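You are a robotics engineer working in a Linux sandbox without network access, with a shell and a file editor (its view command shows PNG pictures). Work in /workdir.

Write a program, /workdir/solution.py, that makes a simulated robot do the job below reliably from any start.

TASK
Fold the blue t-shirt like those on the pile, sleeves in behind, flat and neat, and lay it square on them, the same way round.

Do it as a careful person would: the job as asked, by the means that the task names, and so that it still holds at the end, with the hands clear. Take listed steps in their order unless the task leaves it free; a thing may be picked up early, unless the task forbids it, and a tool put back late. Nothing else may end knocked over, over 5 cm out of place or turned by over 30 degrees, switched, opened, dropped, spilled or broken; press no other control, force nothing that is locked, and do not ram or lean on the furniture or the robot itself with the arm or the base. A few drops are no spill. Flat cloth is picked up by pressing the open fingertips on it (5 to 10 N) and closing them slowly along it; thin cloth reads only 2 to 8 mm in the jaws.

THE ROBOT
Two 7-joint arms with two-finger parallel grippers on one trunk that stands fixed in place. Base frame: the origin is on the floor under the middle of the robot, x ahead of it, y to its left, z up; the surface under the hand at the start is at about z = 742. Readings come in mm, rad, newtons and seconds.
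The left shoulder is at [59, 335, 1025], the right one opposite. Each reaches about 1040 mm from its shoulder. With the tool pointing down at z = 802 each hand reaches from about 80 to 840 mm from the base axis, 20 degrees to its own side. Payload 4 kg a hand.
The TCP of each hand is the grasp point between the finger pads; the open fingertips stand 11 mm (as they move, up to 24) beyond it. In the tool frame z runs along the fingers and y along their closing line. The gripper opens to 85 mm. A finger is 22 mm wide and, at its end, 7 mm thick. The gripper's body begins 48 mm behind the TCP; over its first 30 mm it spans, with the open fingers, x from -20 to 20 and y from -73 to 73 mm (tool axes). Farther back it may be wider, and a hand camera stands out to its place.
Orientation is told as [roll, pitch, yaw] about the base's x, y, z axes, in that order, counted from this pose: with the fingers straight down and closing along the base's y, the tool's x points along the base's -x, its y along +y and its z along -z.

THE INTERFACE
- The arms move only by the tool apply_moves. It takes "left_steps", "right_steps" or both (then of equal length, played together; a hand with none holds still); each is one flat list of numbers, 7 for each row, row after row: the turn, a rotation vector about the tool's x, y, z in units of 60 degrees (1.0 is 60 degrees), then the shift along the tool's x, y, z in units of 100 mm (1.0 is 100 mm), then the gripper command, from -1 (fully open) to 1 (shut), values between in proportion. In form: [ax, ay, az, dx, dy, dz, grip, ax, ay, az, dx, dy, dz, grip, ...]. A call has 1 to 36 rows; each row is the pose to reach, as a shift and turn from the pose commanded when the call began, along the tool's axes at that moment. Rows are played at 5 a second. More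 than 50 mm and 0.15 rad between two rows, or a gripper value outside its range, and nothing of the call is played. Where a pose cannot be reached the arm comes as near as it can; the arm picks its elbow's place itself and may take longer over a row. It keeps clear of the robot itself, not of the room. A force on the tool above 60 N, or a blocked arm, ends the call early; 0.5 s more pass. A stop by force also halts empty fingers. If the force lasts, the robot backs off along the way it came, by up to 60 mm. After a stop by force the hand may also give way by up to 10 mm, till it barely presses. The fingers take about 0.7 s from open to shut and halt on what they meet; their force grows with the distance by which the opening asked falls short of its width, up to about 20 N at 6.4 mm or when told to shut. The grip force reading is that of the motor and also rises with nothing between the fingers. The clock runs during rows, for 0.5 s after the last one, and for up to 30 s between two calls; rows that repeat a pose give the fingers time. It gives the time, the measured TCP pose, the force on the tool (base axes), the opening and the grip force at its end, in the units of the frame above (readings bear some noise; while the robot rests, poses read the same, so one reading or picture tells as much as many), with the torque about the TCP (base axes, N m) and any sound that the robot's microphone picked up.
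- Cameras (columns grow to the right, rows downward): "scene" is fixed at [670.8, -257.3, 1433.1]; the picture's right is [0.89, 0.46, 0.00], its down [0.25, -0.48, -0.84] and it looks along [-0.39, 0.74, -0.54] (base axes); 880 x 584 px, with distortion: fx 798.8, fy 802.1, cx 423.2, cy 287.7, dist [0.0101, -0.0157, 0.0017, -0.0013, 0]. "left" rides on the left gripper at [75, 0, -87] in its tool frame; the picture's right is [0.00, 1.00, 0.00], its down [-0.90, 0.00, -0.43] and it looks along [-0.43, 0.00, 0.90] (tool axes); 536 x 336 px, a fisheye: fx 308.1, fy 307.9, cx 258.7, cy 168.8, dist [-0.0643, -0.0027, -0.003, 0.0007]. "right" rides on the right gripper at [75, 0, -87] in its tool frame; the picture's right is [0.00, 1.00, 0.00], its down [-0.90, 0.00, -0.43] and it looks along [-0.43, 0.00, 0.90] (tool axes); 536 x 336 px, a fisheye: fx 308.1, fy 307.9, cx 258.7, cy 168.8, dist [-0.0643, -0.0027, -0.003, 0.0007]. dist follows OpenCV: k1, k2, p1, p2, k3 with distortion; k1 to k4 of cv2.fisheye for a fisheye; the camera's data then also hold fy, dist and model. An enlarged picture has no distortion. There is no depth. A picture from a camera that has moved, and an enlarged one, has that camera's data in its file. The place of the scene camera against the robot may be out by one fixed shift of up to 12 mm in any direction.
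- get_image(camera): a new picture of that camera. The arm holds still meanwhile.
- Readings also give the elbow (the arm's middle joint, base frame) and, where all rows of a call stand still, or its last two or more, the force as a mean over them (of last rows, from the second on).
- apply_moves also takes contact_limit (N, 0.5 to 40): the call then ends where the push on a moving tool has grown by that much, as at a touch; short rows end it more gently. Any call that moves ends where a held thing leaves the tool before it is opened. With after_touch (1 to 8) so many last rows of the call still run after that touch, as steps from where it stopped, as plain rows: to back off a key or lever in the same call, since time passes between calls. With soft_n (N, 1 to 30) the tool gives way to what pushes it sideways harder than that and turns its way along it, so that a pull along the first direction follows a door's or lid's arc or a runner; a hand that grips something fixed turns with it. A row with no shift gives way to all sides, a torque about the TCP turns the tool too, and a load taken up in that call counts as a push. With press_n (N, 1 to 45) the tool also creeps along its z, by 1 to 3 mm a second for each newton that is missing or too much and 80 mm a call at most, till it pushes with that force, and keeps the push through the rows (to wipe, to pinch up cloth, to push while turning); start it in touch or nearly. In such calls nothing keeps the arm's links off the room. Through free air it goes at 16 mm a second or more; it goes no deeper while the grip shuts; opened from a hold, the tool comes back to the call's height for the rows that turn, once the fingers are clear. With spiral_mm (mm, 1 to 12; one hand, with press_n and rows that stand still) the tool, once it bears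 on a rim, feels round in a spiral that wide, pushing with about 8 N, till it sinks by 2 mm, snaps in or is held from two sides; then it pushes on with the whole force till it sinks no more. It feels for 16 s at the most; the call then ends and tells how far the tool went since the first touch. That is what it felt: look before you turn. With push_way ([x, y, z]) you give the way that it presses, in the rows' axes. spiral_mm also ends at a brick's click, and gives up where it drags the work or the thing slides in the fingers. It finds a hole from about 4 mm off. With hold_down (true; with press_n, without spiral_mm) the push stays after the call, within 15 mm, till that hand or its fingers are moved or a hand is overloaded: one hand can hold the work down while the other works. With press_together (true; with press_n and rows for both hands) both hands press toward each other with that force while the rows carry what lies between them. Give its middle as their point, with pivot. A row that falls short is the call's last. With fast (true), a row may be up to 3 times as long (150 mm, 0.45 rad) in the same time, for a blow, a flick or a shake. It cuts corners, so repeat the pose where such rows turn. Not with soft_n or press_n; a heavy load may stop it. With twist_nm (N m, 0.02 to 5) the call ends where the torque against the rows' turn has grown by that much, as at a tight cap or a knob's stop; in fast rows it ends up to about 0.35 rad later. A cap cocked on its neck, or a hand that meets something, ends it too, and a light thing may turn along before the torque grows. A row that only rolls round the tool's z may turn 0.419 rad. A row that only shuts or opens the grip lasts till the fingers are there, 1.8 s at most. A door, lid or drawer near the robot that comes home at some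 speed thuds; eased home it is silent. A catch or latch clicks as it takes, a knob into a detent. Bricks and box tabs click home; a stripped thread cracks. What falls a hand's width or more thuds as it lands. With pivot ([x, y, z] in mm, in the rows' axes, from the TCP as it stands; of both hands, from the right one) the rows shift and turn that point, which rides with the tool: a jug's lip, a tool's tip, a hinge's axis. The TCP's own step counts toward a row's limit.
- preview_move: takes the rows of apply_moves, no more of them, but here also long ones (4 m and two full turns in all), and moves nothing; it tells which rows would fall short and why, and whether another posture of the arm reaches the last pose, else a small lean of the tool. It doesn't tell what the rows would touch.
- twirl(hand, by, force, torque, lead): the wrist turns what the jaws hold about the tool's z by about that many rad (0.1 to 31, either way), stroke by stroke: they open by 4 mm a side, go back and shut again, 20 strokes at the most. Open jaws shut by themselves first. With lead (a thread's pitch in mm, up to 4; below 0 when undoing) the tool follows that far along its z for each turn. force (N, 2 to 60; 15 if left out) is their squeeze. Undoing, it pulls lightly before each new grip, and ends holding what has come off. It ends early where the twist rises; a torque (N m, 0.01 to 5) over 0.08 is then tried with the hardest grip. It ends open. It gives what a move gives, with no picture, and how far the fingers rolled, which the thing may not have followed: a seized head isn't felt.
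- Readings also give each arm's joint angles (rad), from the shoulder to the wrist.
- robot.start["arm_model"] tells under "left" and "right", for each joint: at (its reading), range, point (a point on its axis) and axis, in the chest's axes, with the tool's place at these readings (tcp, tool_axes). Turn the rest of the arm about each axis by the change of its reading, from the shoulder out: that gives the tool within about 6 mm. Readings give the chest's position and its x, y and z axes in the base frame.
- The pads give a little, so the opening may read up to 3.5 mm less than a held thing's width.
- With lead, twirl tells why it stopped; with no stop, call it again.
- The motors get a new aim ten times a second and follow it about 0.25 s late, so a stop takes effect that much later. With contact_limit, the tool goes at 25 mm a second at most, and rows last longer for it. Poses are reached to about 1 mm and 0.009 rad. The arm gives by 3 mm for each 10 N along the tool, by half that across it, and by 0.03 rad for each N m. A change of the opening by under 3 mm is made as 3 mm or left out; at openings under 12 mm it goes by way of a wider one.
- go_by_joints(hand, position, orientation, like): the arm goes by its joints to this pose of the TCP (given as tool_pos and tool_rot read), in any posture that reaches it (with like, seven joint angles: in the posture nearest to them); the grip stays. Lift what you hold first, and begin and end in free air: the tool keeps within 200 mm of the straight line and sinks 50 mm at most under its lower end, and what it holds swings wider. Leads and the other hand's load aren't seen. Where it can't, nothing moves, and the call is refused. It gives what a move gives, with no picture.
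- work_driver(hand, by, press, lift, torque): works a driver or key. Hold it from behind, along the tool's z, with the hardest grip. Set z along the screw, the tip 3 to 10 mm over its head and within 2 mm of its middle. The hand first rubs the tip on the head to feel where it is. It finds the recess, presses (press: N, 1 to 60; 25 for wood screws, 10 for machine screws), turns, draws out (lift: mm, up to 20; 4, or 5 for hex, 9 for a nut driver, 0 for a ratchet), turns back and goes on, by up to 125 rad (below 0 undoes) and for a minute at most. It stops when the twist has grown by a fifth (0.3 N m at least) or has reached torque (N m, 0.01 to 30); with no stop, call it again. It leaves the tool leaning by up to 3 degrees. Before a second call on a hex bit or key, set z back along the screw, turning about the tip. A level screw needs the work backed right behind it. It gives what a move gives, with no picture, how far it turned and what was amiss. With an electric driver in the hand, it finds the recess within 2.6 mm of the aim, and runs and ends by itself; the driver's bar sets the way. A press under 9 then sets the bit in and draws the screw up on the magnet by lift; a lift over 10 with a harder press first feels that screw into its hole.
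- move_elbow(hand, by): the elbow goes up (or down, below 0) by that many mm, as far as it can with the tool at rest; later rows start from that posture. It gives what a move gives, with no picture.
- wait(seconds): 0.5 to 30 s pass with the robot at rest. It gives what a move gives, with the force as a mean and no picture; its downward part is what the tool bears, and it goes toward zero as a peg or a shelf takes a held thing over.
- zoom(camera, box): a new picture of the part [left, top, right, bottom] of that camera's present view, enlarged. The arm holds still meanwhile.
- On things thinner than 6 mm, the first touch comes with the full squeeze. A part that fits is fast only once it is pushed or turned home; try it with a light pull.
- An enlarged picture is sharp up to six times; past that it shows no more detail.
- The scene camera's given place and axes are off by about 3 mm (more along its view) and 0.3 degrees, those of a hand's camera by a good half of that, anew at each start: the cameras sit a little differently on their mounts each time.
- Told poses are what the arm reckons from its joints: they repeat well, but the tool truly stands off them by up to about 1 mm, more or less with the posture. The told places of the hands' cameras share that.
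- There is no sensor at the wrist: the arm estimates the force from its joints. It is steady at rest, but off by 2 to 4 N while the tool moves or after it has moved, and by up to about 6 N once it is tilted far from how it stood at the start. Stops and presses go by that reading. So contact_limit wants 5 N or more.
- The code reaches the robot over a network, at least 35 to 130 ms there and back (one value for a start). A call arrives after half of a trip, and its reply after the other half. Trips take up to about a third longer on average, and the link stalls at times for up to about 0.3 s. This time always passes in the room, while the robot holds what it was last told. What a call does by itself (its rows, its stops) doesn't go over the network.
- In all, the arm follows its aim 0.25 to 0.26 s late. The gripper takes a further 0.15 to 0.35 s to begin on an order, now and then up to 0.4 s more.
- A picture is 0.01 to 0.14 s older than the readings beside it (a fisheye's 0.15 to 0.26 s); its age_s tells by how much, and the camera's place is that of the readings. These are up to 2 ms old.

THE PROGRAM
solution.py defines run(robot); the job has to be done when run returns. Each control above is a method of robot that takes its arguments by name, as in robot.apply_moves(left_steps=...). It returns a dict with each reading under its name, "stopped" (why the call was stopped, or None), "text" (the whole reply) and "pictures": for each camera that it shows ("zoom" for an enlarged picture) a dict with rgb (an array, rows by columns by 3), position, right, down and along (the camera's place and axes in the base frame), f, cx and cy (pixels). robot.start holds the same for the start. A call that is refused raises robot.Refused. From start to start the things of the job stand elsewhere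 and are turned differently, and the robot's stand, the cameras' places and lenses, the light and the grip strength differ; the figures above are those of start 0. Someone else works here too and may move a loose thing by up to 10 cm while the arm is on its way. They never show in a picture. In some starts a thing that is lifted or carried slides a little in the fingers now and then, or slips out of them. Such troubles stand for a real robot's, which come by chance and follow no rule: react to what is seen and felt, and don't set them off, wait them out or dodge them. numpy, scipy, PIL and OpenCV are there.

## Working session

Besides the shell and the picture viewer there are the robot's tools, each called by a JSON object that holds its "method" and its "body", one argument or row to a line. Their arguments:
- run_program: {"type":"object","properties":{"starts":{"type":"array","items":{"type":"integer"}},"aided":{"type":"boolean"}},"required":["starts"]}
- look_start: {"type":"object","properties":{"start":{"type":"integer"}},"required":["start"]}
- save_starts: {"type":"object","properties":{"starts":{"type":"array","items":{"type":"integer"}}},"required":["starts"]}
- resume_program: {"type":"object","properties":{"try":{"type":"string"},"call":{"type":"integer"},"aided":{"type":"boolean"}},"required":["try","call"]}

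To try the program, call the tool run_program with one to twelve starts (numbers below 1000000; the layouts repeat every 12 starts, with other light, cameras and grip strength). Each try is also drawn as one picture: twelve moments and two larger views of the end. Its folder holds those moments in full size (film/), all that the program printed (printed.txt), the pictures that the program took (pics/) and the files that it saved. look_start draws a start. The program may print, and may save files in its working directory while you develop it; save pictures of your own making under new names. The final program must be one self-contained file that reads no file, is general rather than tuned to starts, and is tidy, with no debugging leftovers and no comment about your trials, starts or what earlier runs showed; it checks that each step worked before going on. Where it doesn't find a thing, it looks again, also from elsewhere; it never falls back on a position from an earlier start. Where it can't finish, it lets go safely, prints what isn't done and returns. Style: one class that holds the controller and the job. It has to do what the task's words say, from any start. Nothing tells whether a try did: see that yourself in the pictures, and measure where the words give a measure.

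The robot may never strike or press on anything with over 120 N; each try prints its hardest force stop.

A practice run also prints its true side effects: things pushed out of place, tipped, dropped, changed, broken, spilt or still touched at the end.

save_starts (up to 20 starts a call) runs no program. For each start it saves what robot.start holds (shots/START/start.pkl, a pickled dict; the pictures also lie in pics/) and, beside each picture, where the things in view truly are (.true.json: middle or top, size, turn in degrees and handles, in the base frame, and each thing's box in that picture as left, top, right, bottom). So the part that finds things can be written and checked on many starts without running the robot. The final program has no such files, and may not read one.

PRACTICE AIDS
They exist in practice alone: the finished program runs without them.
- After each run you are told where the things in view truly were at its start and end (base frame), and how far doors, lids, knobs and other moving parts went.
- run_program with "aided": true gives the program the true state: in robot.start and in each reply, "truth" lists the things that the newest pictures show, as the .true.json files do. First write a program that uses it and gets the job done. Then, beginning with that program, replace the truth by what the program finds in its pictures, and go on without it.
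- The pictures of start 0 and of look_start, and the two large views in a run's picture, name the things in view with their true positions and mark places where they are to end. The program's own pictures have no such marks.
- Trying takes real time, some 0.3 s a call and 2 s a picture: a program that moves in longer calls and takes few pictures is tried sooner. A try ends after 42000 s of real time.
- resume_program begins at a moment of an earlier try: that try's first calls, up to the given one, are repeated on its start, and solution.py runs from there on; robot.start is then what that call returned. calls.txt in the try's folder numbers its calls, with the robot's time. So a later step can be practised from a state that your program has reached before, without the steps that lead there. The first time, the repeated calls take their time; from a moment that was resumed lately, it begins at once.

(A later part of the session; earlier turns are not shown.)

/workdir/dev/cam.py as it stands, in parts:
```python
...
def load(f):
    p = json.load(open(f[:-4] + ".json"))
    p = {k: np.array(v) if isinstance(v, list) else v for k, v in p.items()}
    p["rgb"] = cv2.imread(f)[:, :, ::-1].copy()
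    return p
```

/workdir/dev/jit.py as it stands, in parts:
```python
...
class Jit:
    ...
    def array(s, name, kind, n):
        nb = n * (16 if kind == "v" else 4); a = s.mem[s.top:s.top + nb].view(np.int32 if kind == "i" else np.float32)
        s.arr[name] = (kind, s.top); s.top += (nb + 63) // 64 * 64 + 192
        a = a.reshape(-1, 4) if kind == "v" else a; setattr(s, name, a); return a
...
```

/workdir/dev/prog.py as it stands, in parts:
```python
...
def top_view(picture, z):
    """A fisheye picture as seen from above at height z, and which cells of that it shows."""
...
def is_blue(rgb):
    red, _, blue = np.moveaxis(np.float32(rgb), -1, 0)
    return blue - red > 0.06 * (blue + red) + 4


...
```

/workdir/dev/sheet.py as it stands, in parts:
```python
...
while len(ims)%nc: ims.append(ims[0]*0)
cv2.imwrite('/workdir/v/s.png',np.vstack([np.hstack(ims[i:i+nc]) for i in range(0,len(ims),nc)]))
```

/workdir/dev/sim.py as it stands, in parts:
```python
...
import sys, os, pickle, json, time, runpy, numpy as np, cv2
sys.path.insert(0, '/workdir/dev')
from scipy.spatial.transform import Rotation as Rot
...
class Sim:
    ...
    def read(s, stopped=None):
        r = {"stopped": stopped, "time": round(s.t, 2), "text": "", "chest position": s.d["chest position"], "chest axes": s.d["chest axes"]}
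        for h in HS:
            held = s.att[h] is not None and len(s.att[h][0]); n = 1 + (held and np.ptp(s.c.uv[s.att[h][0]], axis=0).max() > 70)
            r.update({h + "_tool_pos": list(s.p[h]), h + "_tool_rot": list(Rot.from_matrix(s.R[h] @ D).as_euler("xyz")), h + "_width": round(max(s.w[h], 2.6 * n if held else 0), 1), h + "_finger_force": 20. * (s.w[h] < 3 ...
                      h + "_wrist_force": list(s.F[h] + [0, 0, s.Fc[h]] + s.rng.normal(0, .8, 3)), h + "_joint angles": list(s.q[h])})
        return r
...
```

View /workdir/v/a.png

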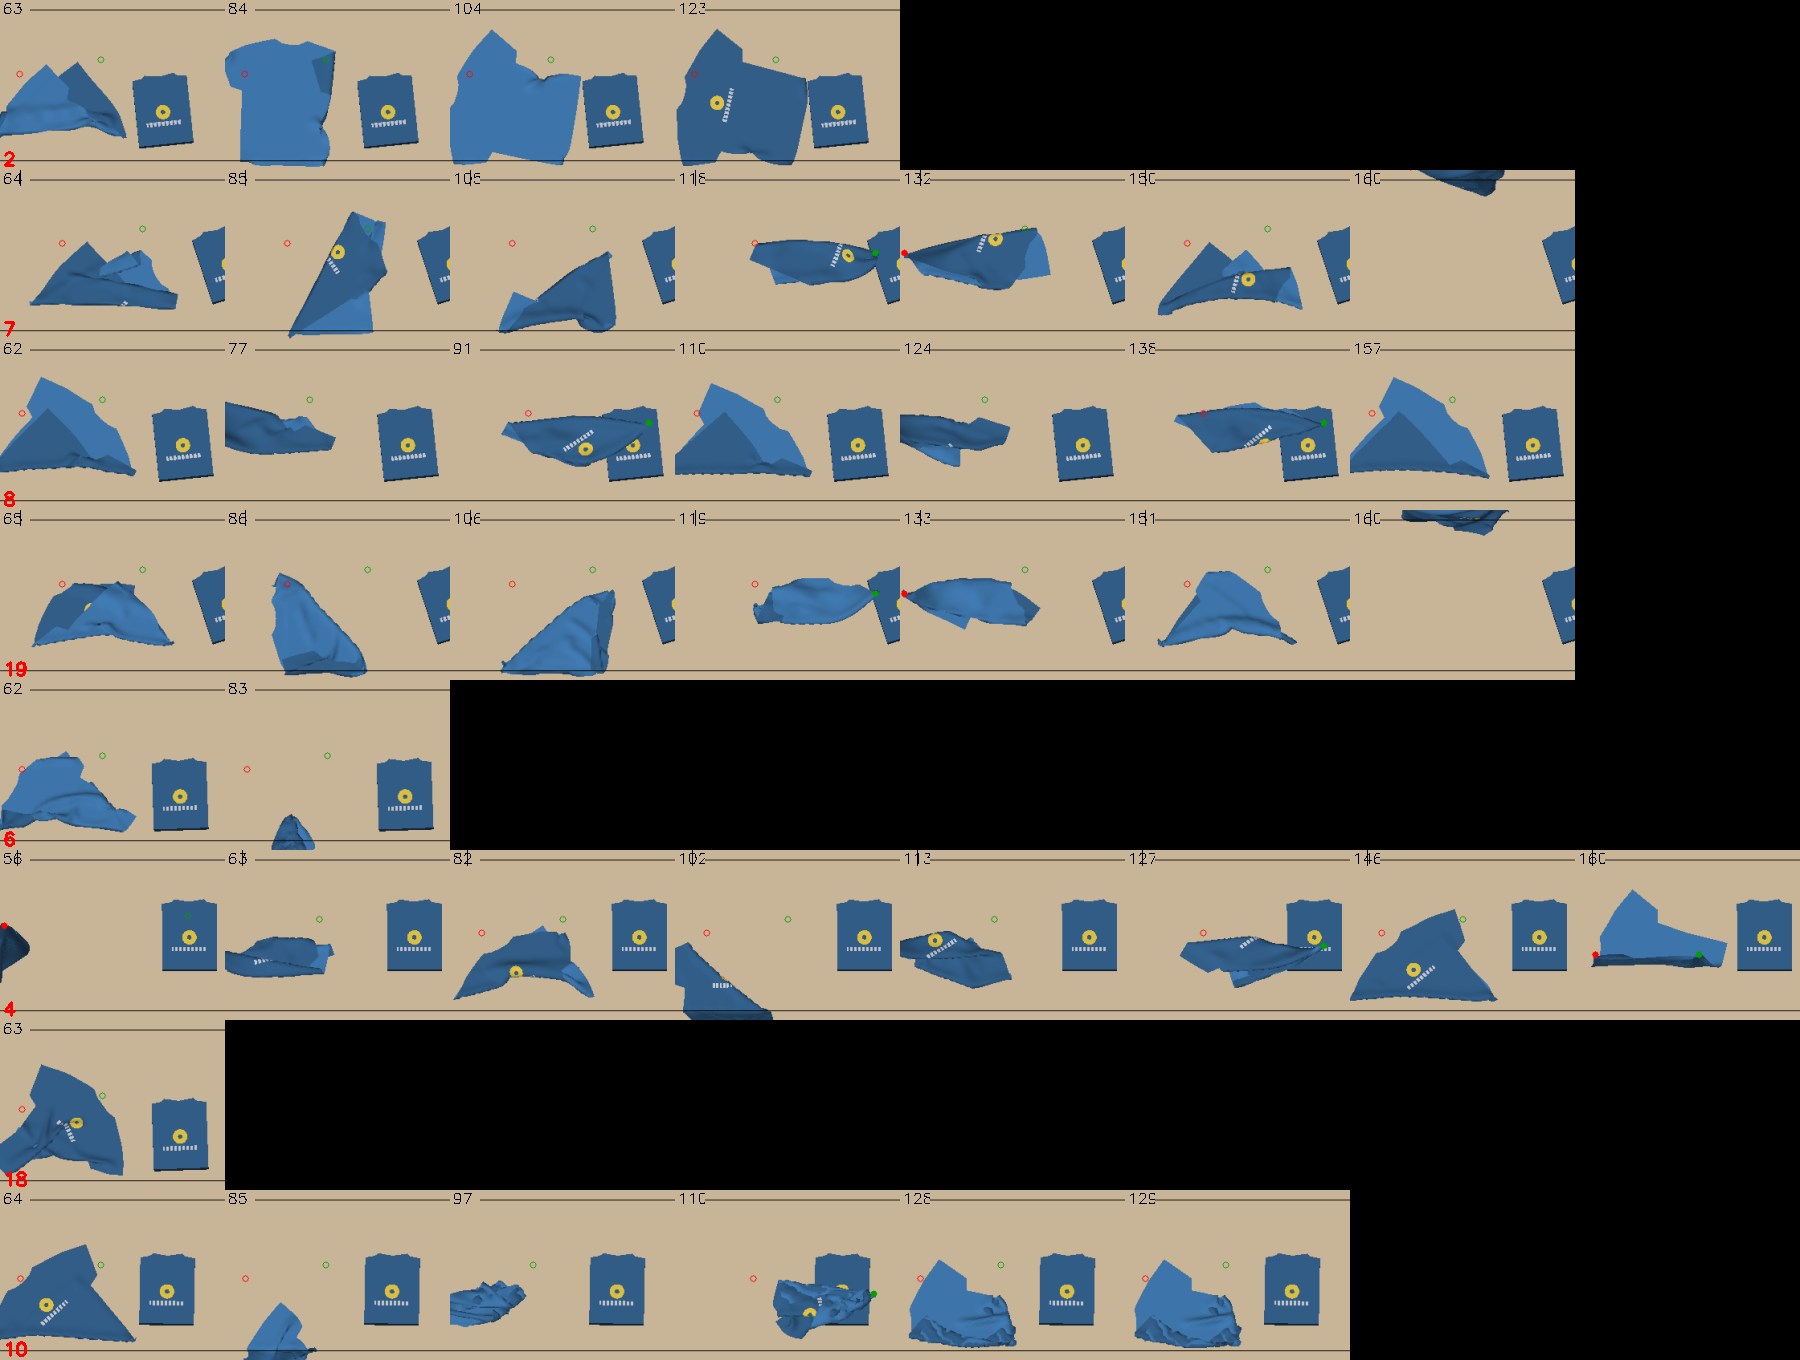

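```bash
cd /workdir; cat > dev/tops.py <<'E'
"""tops.py RUN... : rectified hand pictures of remote runs, one row each -> v/s.png"""
import sys,glob,json,numpy as np,cv2,os
sys.path.insert(0,'/workdir/dev'); import core
rows=[]; n=8
for d in sys.argv[1:]:
    ims=[]
    for f in sorted(glob.glob(f'/workdir/runs/{d}/pics/*.png')):
        b=os.path.basename(f)
        if 'scene' in b or b.startswith('000'): continue
        p=json.load(open(f[:-4]+'.json')); p={k:np.array(v) if isinstance(v,list) else v for k,v in p.items()}; p['rgb']=cv2.imread(f)[...,::-1].copy()
        v,s=core.top_view(p,745.); m=core.is_blue(v)&s; c=int(np.clip(np.median(np.nonzero(m[:300,380:800])[1])+380,220,900)) if m[:300,380:800].any() else 560
        im=cv2.resize(v[:340,c-220:c+220][::-1,::-1,::-1].astype(np.uint8),(225,174),interpolation=cv2.INTER_AREA); cv2.putText(im,b[:5],(2,12),0,.4,(0,0,255)); ims.append(im)
    ims=ims[2:][:n]
    if ims: cv2.putText(ims[0],d,(2,168),0,.4,(0,0,255)); rows.append(np.hstack(ims+[ims[0]*0]*(n-len(ims))))
cv2.imwrite('/workdir/v/s.png',np.vstack(rows))
E
python3 dev/tops.py 006_start7 006_start19 006_start31 006_start67 006_start8 006_start1 006_start13 004_start4 004_start7 004_start8; sed -n 1,117p dev/e3.py | cut -c1-220
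```

```text
def at(h, p, **k): return (np.array(p, float), aim(h, p, **k))
def hd(d): return np.degrees(np.arctan2(d[1], d[0]))
OTHER = {"left": "right", "right": "left"}
LOOK = {"left": (np.array([480, 220, 1270.]), ori(180, 18)), "right": (np.array([540, -220, 1350.]), ori(180, 32))}
def run(robot):
    import os
    st = int(os.getcwd().split("start")[-1]) if "start" in os.getcwd() else int(os.environ["ST"])
    import sys
    if "start" in os.getcwd(): sys.stdout = open("log.txt", "w", buffering=1)
    b = Rig(robot); print("wall", time.time())
    T = [t for t in robot.start["truth"] if t["name"] == "blue t-shirt"][0]
    c = np.array(T["centre"]); k = st // 12
    b.jumpt("left", *LOOK["left"]); b.jumpt("right", *LOOK["right"])
    b.pic("left"); b.pic("right")
    if st % 12 == 8: return pile(b, robot)
    rows = 1 if k % 2 else 2
    def let_go(hs, away=None):
        b.go({h: (b.tip(h) + [0, 0, 3], None, 45) for h in hs}, {**{h: (b.tip(h) + [0, 0, 20],) for h in hs}, "n": 3}, {h: (b.tip(h) + [0, 0, 120],) for h in hs}, away or {h: (*LOOK[h], 85) for h in hs})
    def look():
        b.pic("right"); T = b.shirt("left"); return T, np.array(T["own_corners"] + [T["neck"]])
    def lay(half, L, x0=850, x1=270):
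        z = 742 + L
        b.go({h: at(h, [x0 - 120, SIDE[h] * (half - 30), z - 250]) for h in HANDS}, {**{h: at(h, [x0, SIDE[h] * (half - 15), z + 30]) for h in HANDS}})
        f0 = np.array(b.last["right_wrist_force"][1] - b.last["left_wrist_force"][1]) / 2
        for i in range(6):
            b.go({h: ([x0, SIDE[h] * half, z + 30],) for h in HANDS})
            if (b.last["right_wrist_force"][1] - b.last["left_wrist_force"][1]) / 2 > 2.5: break
            half += 12
        half -= 8
        b.shirt()
        b.go(*[{h: at(h, [x0 + (x1 - x0) * t, SIDE[h] * half, max(765, z + 30 - (L + 50) * t)]) for h in HANDS} for t in (.25, .5, .75, .9, 1)], speed=350)
        let_go(HANDS)
    def drag(h, L):
        s = SIDE[h]
        b.go({h: at(h, [b.tip(h)[0], b.tip(h)[1], 1000])}, {h: at(h, [520, -s * 130, 742 + L + 30]), OTHER[h]: at(OTHER[h], [480, -s * 520, 1300])})
        b.shirt()
        b.go({h: at(h, [500, s * 100, 742 + L - 220])}, {h: at(h, [500, s * 330, 742 + L - 450])}, {h: at(h, [500, s * (L - 200), 790]), OTHER[h]: ([520, -s * 60, 1300], ori(180, 28))})
        T = b.shirt(OTHER[h]); return np.array(T["own_corners"] + [T["neck"]])
    C = np.array(T["own_corners"] + [T["neck"]])
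    if k % 3 == 2:
        d = unit((c - C[4])[:2]); b.pinch({"left": (C[4, :2] + 10 * d, hd(d))}, width=60, over=170, rows=rows)
        C = drag("left", 600); i = np.argmin(C[:2, 1])
        b.pinch({"right": (C[i, :2] + [0, 8], 90)}, rows=rows); let_go(["left"])
        h = "right"
    else:
        d = unit((c - C[2])[:2]); b.pinch({"left": (C[2, :2] + 8 * d, hd(d))}, width=45, over=170, rows=rows)
        h = "left"
    C = drag(h, 740); o = OTHER[h]; i = np.argmin(SIDE[h] * C[:4, 1]); j = np.argmin(np.linalg.norm(C[:4] - b.tip(h), axis=1))
    print("held", j, "trailing", i)
    b.pinch({o: (C[i, :2] + [0, 8 * SIDE[h]], 90)}, rows=rows)
    lay(345, 480, x0=800, x1=330); T, C = look()
    def pair(i, j):
        if C[i, 1] < C[j, 1]: i, j = j, i
        m = np.array(T["centre"])[:2]
        if np.linalg.norm(C[i] - C[j]) < 170: return False
        b.pinch({h: (C[n, :2] + 12 * unit(m - C[n, :2]), hd(m - C[n, :2]) if C[n, 0] < 700 else azim(h, C[n])) for h, n in (("left", i), ("right", j))}, rows=rows)
        return True
    if {i, j} != {2, 3}:
        if not pair(2, 3): return
        lay(335, 480, x0=800, x1=330); T, C = look()
    for it in range(2):
        if not pair(0, 1): return
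        lay(205, 590); T, C = look()
        if T["lies_open"] > 0.8: break
    else: return
    for box in ([60, 0, 330, 200], [200, 0, 470, 200]): robot.zoom(camera="right", box=box)
    if C[0, 1] < C[1, 1]: C = C[[1, 0, 3, 2, 4]]
    m = (C[0] + C[1])[:2] / 2; v = unit((C[0] - C[1])[:2]); u = np.array([v[1], -v[0]]); W = np.linalg.norm(C[0] - C[1]); L = (C[4, :2] - m) @ u
    print("W", W, "L", L, [((p[:2] - m) @ u, (p[:2] - m) @ v) for p in C])
    def fold(pts, line_p, n, yaws):
        b.pinch({h: (pts[h], yaws[h]) for h in pts}, rows=rows)
        legs = []
        for a in np.radians([35, 70, 105, 135, 160, 180]):
            leg = {}
            for h, p in pts.items():
                r = (p - line_p) @ n; q = p - n * r * (1 - np.cos(a))
                q = np.array([q[0], q[1], 752 + 0.6 * r * np.sin(a)]); leg[h] = (q, aim_flat(h, q, yaws[h]))
            legs.append(leg)
        b.go(*legs, speed=240); let_go(list(pts)); return look()
    for s, hem, slv in ((1, 0, 3), (-1, 1, 2)):
        far = "left" if s > 0 else "right"
        fold({far: C[slv, :2] - 14 * s * v - 5 * u, OTHER[far]: C[hem, :2] - 12 * s * v + 15 * u}, m + s * 140 * v, s * v, {far: 0, OTHER[far]: -SIDE[OTHER[far]] * 90})
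    f = m + u * (L - 372)
    fold({h: m + SIDE[h] * 110 * v + 14 * u for h in HANDS}, f, -u, {h: -SIDE[h] * 10 for h in HANDS})
    robot.zoom(camera="right", box=[60, 0, 330, 200])
    robot.zoom(camera="scene", box=[200, 200, 700, 584])
    print("wall", time.time())

def pile(b, robot):
    def show():
        b.pic("left"); t = b.truth; b.pic("right"); print([(x["centre"], x["yaw"]) for x in t + b.truth if "yaw" in x])
    pc = np.array([410., -290, 771]); b.go({"right": ([400, -290, 1150], ori(180, 25))}); b.pic("right")
    P = [t for t in b.truth if t["name"].startswith("folded")]; print(P)
    pc = np.array(P[0]["centre"]); a = np.radians(P[0]["yaw"] + 90); u = np.array([np.cos(a), np.sin(a), 0]); v = np.array([-u[1], u[0], 0])
    robot.zoom(camera="right", box=[100, 0, 420, 220])
    for amp in (1.2, 2.5, 5):
        p = b.tip("right")
        b.go(*[{"right": (p + [amp * ((i + 1) % 2), 0, 0], None, w)} for i, w in enumerate([70, 55, 40, 25, 10, 0])]); b.go({"right": (None, None, 85)})
    R = ori(180 + np.degrees(a))
    b.go({"right": (pc + [0, 0, 30], R, 45)})
    b.go({"right": (pc + [0, 0, -20],)}, speed=200, contact_limit=6)
    for i in range(3): b.go({"right": (b.tip("right") - [0, 0, 1],)})
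    b.go({"right": (b.tip("right") + [0, 0, 2], None, 0)})
    b.go({"right": (b.tip("right") + [0, 0, 10], None, 0)}); show()
    b.go({"right": (None, None, 85)})
    R = ori(180 + np.degrees(a) + 90)
    q = pc + v * 185; q[2] = 735
    b.go({"right": (pc + [0, 0, 80], None, 85)}, {"right": (q + [0, 0, 90], R)}, {"right": (q,)})
    b.go({"right": (q - v * 90,)}, speed=50, contact_limit=15); show()
    b.go({"right": (b.tip("right") + v * 15,)}, {"right": (b.tip("right") + [0, 0, 150],)}, {"right": ([400, -290, 1150], ori(180, 25))}); show()
    for sp in (250, 400, 550, 700):
        b.go({"left": at("left", [500, 100, 1000])}, speed=sp); print(b.last["left_joint angles"])
        b.go({"left": at("left", [500, 700, 1300])}, speed=sp); print(b.last["left_joint angles"])
    for p in ([280, 330, 800], [280, 700, 800], [800, 500, 1350], [350, 215, 1370], [350, -100, 1200], [600, -400, 1000], [350, -480, 950]):
        if p[1] < 0: b.go({"right": at("right", [300, -900, 1200])})
        b.go({"left": at("left", p)}); print(p, b.last["left_joint angles"])
    print("wall", time.time())Traceback (most recent call last):
  File "/workdir/dev/tops.py", line 11, in <module>
    v,s=core.top_view(p,745.); m=core.is_blue(v)&s; c=int(np.clip(np.median(np.nonzero(m[:300,380:800])[1])+380,220,900)) if m[:300,380:800].any() else 560
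        ~~~~~~~~~~~~~^^^^^^^^
  File "/workdir/dev/core.py", line 120, in top_view
    scale = angle * np.polyval(np.float32([*picture["dist"][::-1], 1]), angle ** 2) / radius
                                            ~~~~~~~^^^^^^^^
KeyError: 'dist'
```

View /workdir/v/s.png

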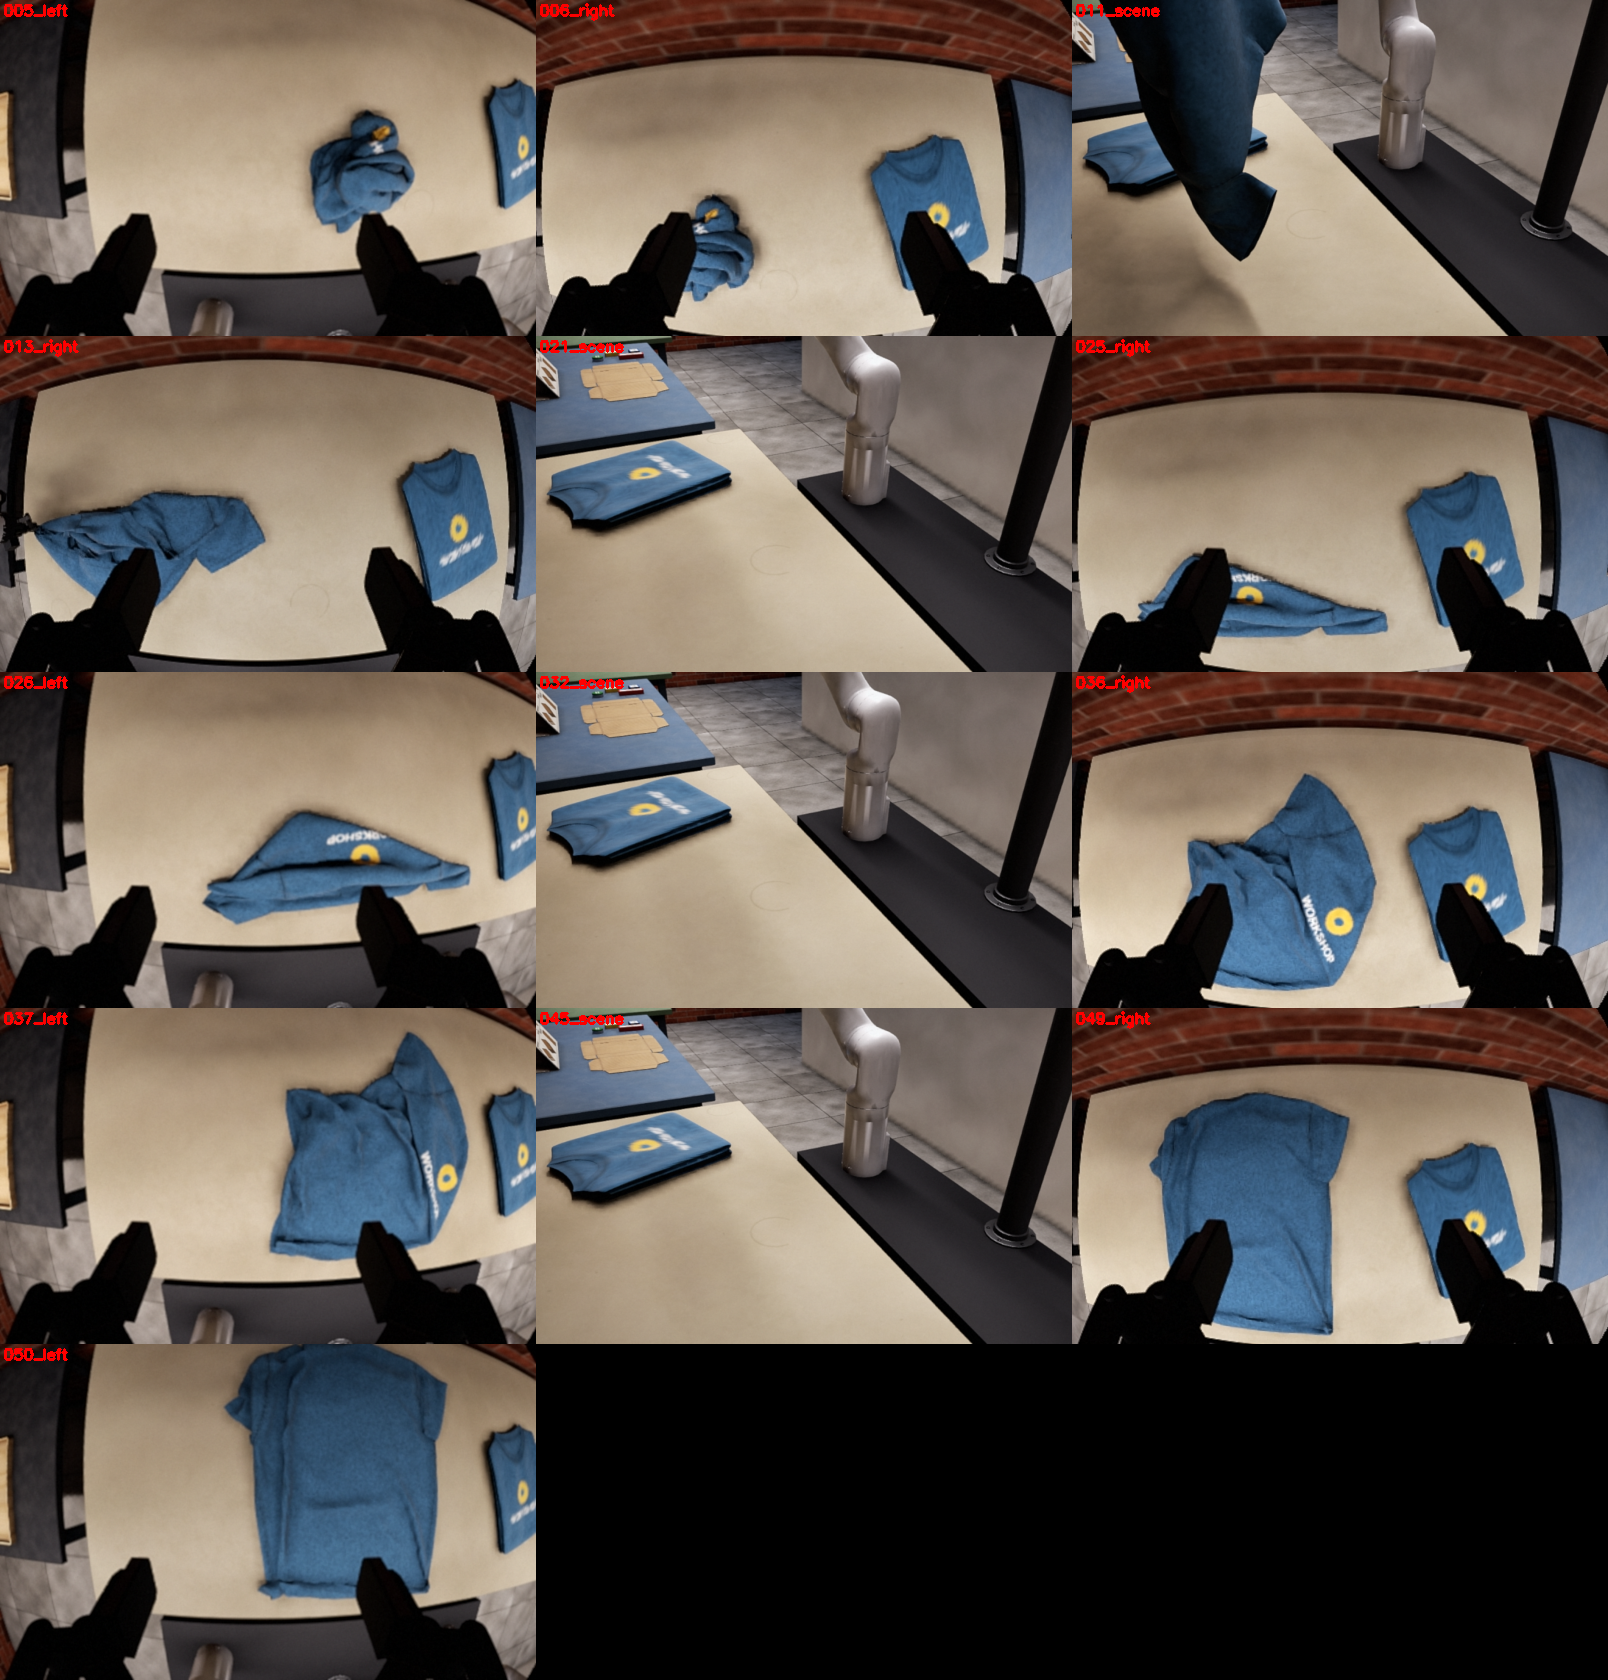

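```bash
cd /workdir; sed -i "s/if 'scene' in b or/if 'zoom' in b or 'scene' in b or/" dev/tops.py; python3 - <<'E'
s=open('/workdir/dev/tops.py').read()
s=s.replace("        v,s=core.top_view","        if 'dist' not in p: continue\n        v,s=core.top_view")
open('/workdir/dev/tops.py','w').write(s)
E
python3 dev/tops.py 006_start7 006_start19 006_start31 006_start67 006_start1 006_start13 004_start4 004_start7 004_start8 && echo ok
```

```text
ok
```

View /workdir/v/s.png

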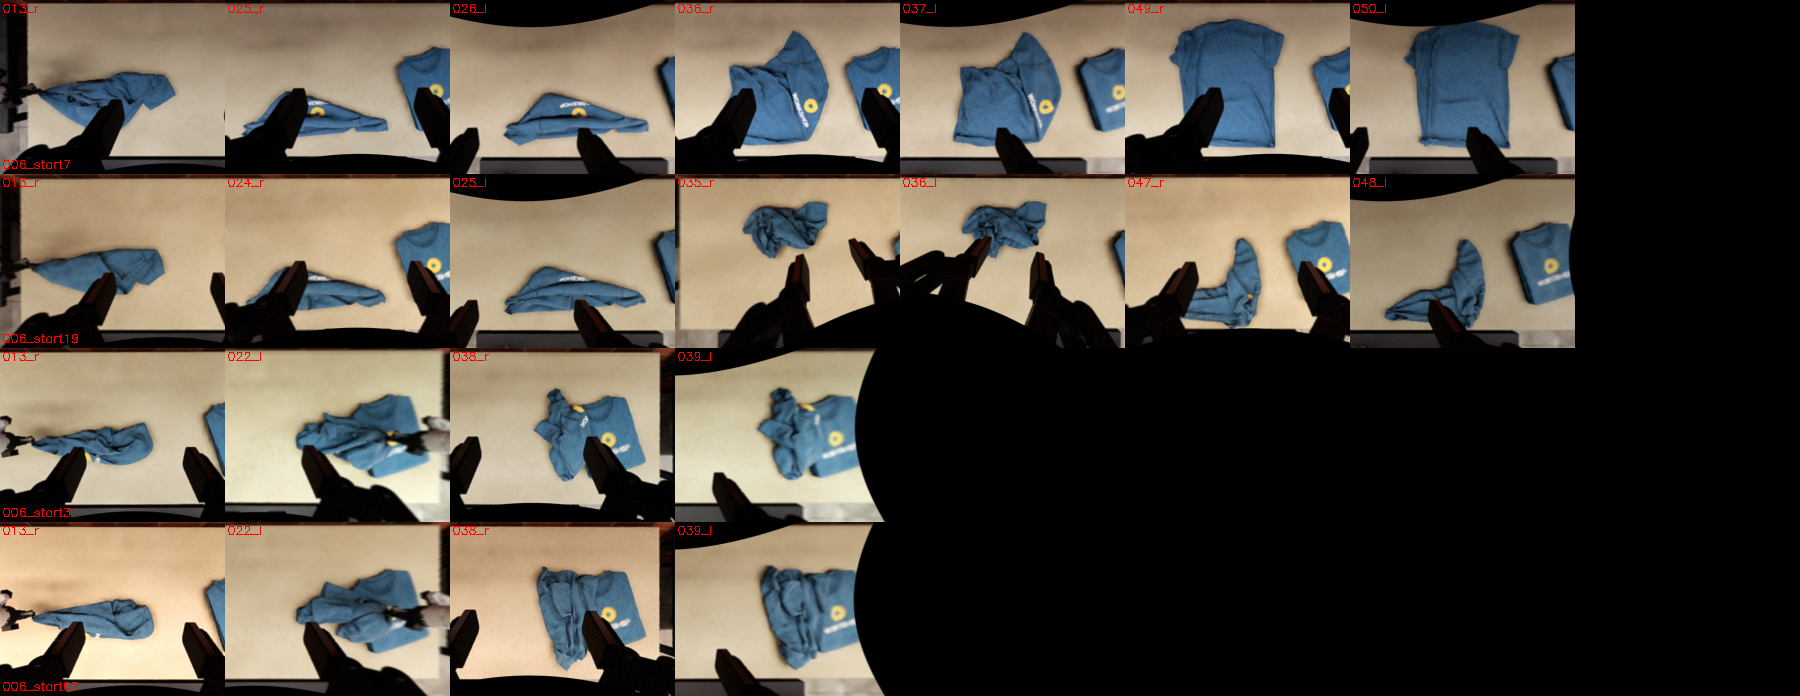

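```bash
cd /workdir; cut -c1-230 runs/006_start7/log.txt | head -120
```

```text
wall 1798481217.0351565
[    22s t=9.0] jump left [0.211, 0.145, -0.159, 0.942, 0.136, 1.763, -0.321] | l:[472, 220, 1293] F[1.4, -0.1, -1.4] w85.3 g0.0 r:[474, -267, 1016] F[0.0, 2.0, 0.5] w85.3 g0.0 None 
[    39s t=17.5] jump right [0.384, 0.182, 0.061, 0.721, 0.161, 1.707, -0.26] | l:[473, 220, 1293] F[1.1, -0.3, -1.0] w85.3 g0.1 r:[527, -220, 1370] F[3.1, -3.5, -0.4] w85.3 g0.0 None 
[    74s t=21.9] go n=18 dt=4.4 err [ 1.2 -2.1  3.7] | l:[339, -80, 767] F[0.7, 0.3, 8.2] w46.4 g2.2 r:[527, -220, 1371] F[2.9, -2.8, 0.1] w85.3 g0.0 None 
[   157s t=23.8] go n=2 dt=1.9 err [ 0.9 -1.8  3.2] | l:[339, -80, 769] F[0.1, -1.0, 6.9] w14.5 g4.4 r:[527, -220, 1371] F[2.8, -2.5, 0.1] w85.3 g0.1 None 
[   305s t=27.9] go n=14 dt=4.1 err [ 0.2 -0.4 -1.1] [ 0.1  0.3 -0.1] | l:[504, -115, 1521] F[0.5, 1.0, -0.4] w2.9 g29.1 r:[472, -516, 1323] F[0.9, 1.5, 1.2] w85.3 g0.0 None 
   truth [[475.0, -195.0, 1198.0], [503.0, -166.0, 1411.0], [526.0, -140.0, 1509.0], [499.0, -80.0, 813.0]] [458.0, -194.0, 1131.0] 0.08 1511.0
[   447s t=32.5] go n=15 dt=4.6 err [ 1.  -0.8  0.5] [ 0.2 -2.6  0.9] | l:[501, 539, 815] F[0.4, 1.1, -0.4] w2.9 g29.3 r:[509, -63, 1322] F[2.1, 2.3, -1.8] w85.3 g0.1 None 
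   truth [[412.0, 237.0, 760.0], [475.0, 426.0, 771.0], [508.0, 538.0, 782.0], [506.0, -67.0, 746.0]] [489.0, 176.0, 776.0] 0.34 812.0
held 2 trailing 3
[   542s t=35.8] go n=12 dt=3.3 err [ 0.7 -2.3  2.5] | l:[501, 539, 815] F[0.2, 1.2, -0.1] w2.9 g29.6 r:[507, -61, 766] F[0.1, 1.6, 3.1] w45.2 g0.1 None 
[   605s t=37.2] go n=2 dt=1.4 err [ 0.3 -1.9  2.4] | l:[501, 539, 815] F[0.4, 1.3, -0.2] w2.9 g29.8 r:[506, -61, 769] F[-0.4, 1.4, 1.7] w4.9 g3.9 None 
[   703s t=40.0] go n=11 dt=2.8 err [ 1.2 -2.2 -0.3] [ 0.4 -2.8  0.3] | l:[786, 328, 1270] F[1.0, -1.6, -1.5] w2.9 g29.9 r:[785, -333, 1271] F[1.5, 3.0, -2.3] w5.2 g4.8 None 
[   732s t=40.9] go n=1 dt=0.9 err [ 1.4 -1.6  0.5] [ 0.3 -1.8  0.8] | l:[786, 343, 1271] F[2.1, -1.8, -0.2] w2.9 g29.7 r:[785, -347, 1272] F[2.2, 2.3, -1.8] w5.2 g5.0 None 
[   773s t=42.2] go n=1 dt=1.3 err [ 1.5 -3.3  0. ] [ 0.5 -0.2  0.5] | l:[786, 354, 1271] F[1.7, -4.9, -0.6] w2.9 g29.4 r:[785, -357, 1271] F[1.3, 3.8, -0.8] w3.5 g29.9 None 
   truth [[761.0, 135.0, 1013.0], [718.0, 284.0, 1209.0], [809.0, 347.0, 1250.0], [801.0, -357.0, 1253.0]] [799.0, -38.0, 1235.0] 0.19 1275.0
[   885s t=45.8] go n=12 dt=3.6 err [ 0.3 -1.2  0.8] [ 0.1 -2.7  1. ] | l:[331, 348, 790] F[0.7, -1.9, 0.9] w2.9 g29.7 r:[331, -352, 790] F[-0.6, 4.4, -0.8] w3.5 g29.9 None 
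[   953s t=50.0] go n=13 dt=4.2 err [ 0.6 -1.1  0.2] [-0.  -0.6  0.5] | l:[473, 219, 1294] F[0.8, 0.3, -0.2] w85.3 g0.0 r:[527, -221, 1371] F[2.2, 1.6, -1.1] w85.3 g0.1 None 
   truth [[476.0, 150.0, 744.0], [246.0, 264.0, 744.0], [324.0, 319.0, 769.0], [332.0, -356.0, 743.0]] [341.0, -44.0, 752.0] 0.28 808.0
[   990s t=53.1] go n=12 dt=3.1 err [0.7 0.2 4.2] [-0.5  2.8  8.4] | l:[255, 248, 770] F[1.3, 2.9, 13.6] w46.4 g2.9 r:[467, 145, 772] F[-1.8, -0.7, 11.1] w46.4 g2.6 None 
[  1061s t=55.1] go n=2 dt=2.0 err [ 0.3 -0.2  2.3] [0.9 4.  8.5] | l:[255, 247, 771] F[1.4, 0.8, 8.4] w3.2 g29.6 r:[468, 146, 775] F[-2.3, 3.9, 11.2] w2.3 g10.6 None 
[  1179s t=58.5] go n=12 dt=3.4 err [ 0.6 -4.8 -0.8] [-0.8  4.  -0. ] | l:[829, 189, 1373] F[-0.2, -3.1, -0.7] w3.2 g29.5 r:[828, -190, 1374] F[5.0, 3.5, -3.0] w2.3 g10.4 None 
[  1206s t=59.4] go n=1 dt=0.9 err [ -0.5 -10.4  -0.7] [-1.3  7.6  0.9] | l:[828, 198, 1373] F[-0.1, -9.3, -0.4] w3.2 g29.8 r:[827, -201, 1374] F[4.0, 8.9, -3.2] w2.9 g12.1 None 
   truth [[925.0, 145.0, 978.0], [853.0, 190.0, 1356.0], [805.0, -136.0, 1132.0], [938.0, -128.0, 837.0]] [817.0, -257.0, 984.0] 0.15 1390.0
[  1337s t=62.9] go n=12 dt=3.5 err [ 3.5 -2.9  0.2] [3.5 2.7 1.1] | l:[276, 193, 790] F[1.0, -4.1, -0.1] w2.9 g29.5 r:[276, -193, 790] F[1.3, 6.2, -0.4] w2.3 g10.0 None 
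[  1413s t=66.4] go n=13 dt=3.5 err [ 0.3 -0.3 -0.5] [-0.5  0.2  0.6] | l:[473, 220, 1293] F[0.0, -1.0, 0.1] w85.3 g0.1 r:[526, -220, 1371] F[1.2, 0.5, 0.9] w84.7 g0.0 None 
   truth [[619.0, 158.0, 751.0], [284.0, 182.0, 771.0], [378.0, -142.0, 743.0], [782.0, -171.0, 754.0]] [553.0, -180.0, 748.0] 0.56 792.0
[  1476s t=70.2] go n=13 dt=3.8 err [-0.6 -1.5  4. ] [0.3 0.1 1.1] | l:[290, 171, 768] F[-2.2, -1.0, 11.1] w46.4 g3.5 r:[613, 146, 765] F[1.0, 2.7, 1.0] w45.5 g0.2 None 
[  1538s t=71.8] go n=2 dt=1.6 err [ 0.7 -0.9  5.5] [-0.2 -0.   1.4] | l:[292, 171, 772] F[-1.8, 0.1, 13.7] w6.7 g7.2 r:[612, 146, 768] F[0.0, 2.7, -0.1] w2.3 g29.6 None 
[  1644s t=76.0] go n=11 dt=4.2 err [-0.6 -0.1  1.1] [-0.2  0.1  1.2] | l:[828, 194, 1375] F[2.7, -1.1, -0.9] w5.5 g3.7 r:[828, -194, 1375] F[1.9, 1.1, -2.3] w2.3 g29.9 None 
[  1661s t=76.9] go n=1 dt=0.9 err [-0.3 -0.5 -0.1] [0.8 0.8 0.2] | l:[828, 208, 1373] F[1.3, -1.2, -0.7] w6.1 g4.7 r:[830, -208, 1374] F[3.3, 1.6, -0.9] w2.3 g29.6 None 
[  1677s t=77.7] go n=1 dt=0.8 err [-0.5 -0.5  1. ] [-0.3  0.6  1.9] | l:[828, 220, 1374] F[1.6, -1.3, 0.2] w5.5 g3.6 r:[828, -220, 1375] F[2.1, 4.2, -0.3] w2.3 g29.5 None 
   truth [[847.0, -217.0, 1376.0], [829.0, 219.0, 1369.0], [833.0, 256.0, 843.0], [891.0, -200.0, 794.0]] [868.0, 44.0, 744.0] 0.11 1386.0
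[  1769s t=81.5] go n=12 dt=3.8 err [-0.5  0.   1.4] [0.2 0.1 0.6] | l:[272, 207, 791] F[1.3, -1.1, 0.2] w3.5 g29.7 r:[273, -207, 790] F[-0.6, 1.7, -0.2] w2.3 g30.0 None 
[  1840s t=85.7] go n=13 dt=4.2 err [-0.2 -0.3 -0. ] [-0.   0.3  0.2] | l:[472, 220, 1293] F[0.9, 1.5, 0.3] w85.3 g0.1 r:[527, -220, 1371] F[1.1, 0.2, -2.0] w84.7 g0.0 None 
   truth [[264.0, -203.0, 773.0], [270.0, 217.0, 767.0], [671.0, 270.0, 743.0], [775.0, -209.0, 756.0]] [839.0, 33.0, 746.0] 0.78 789.0
```

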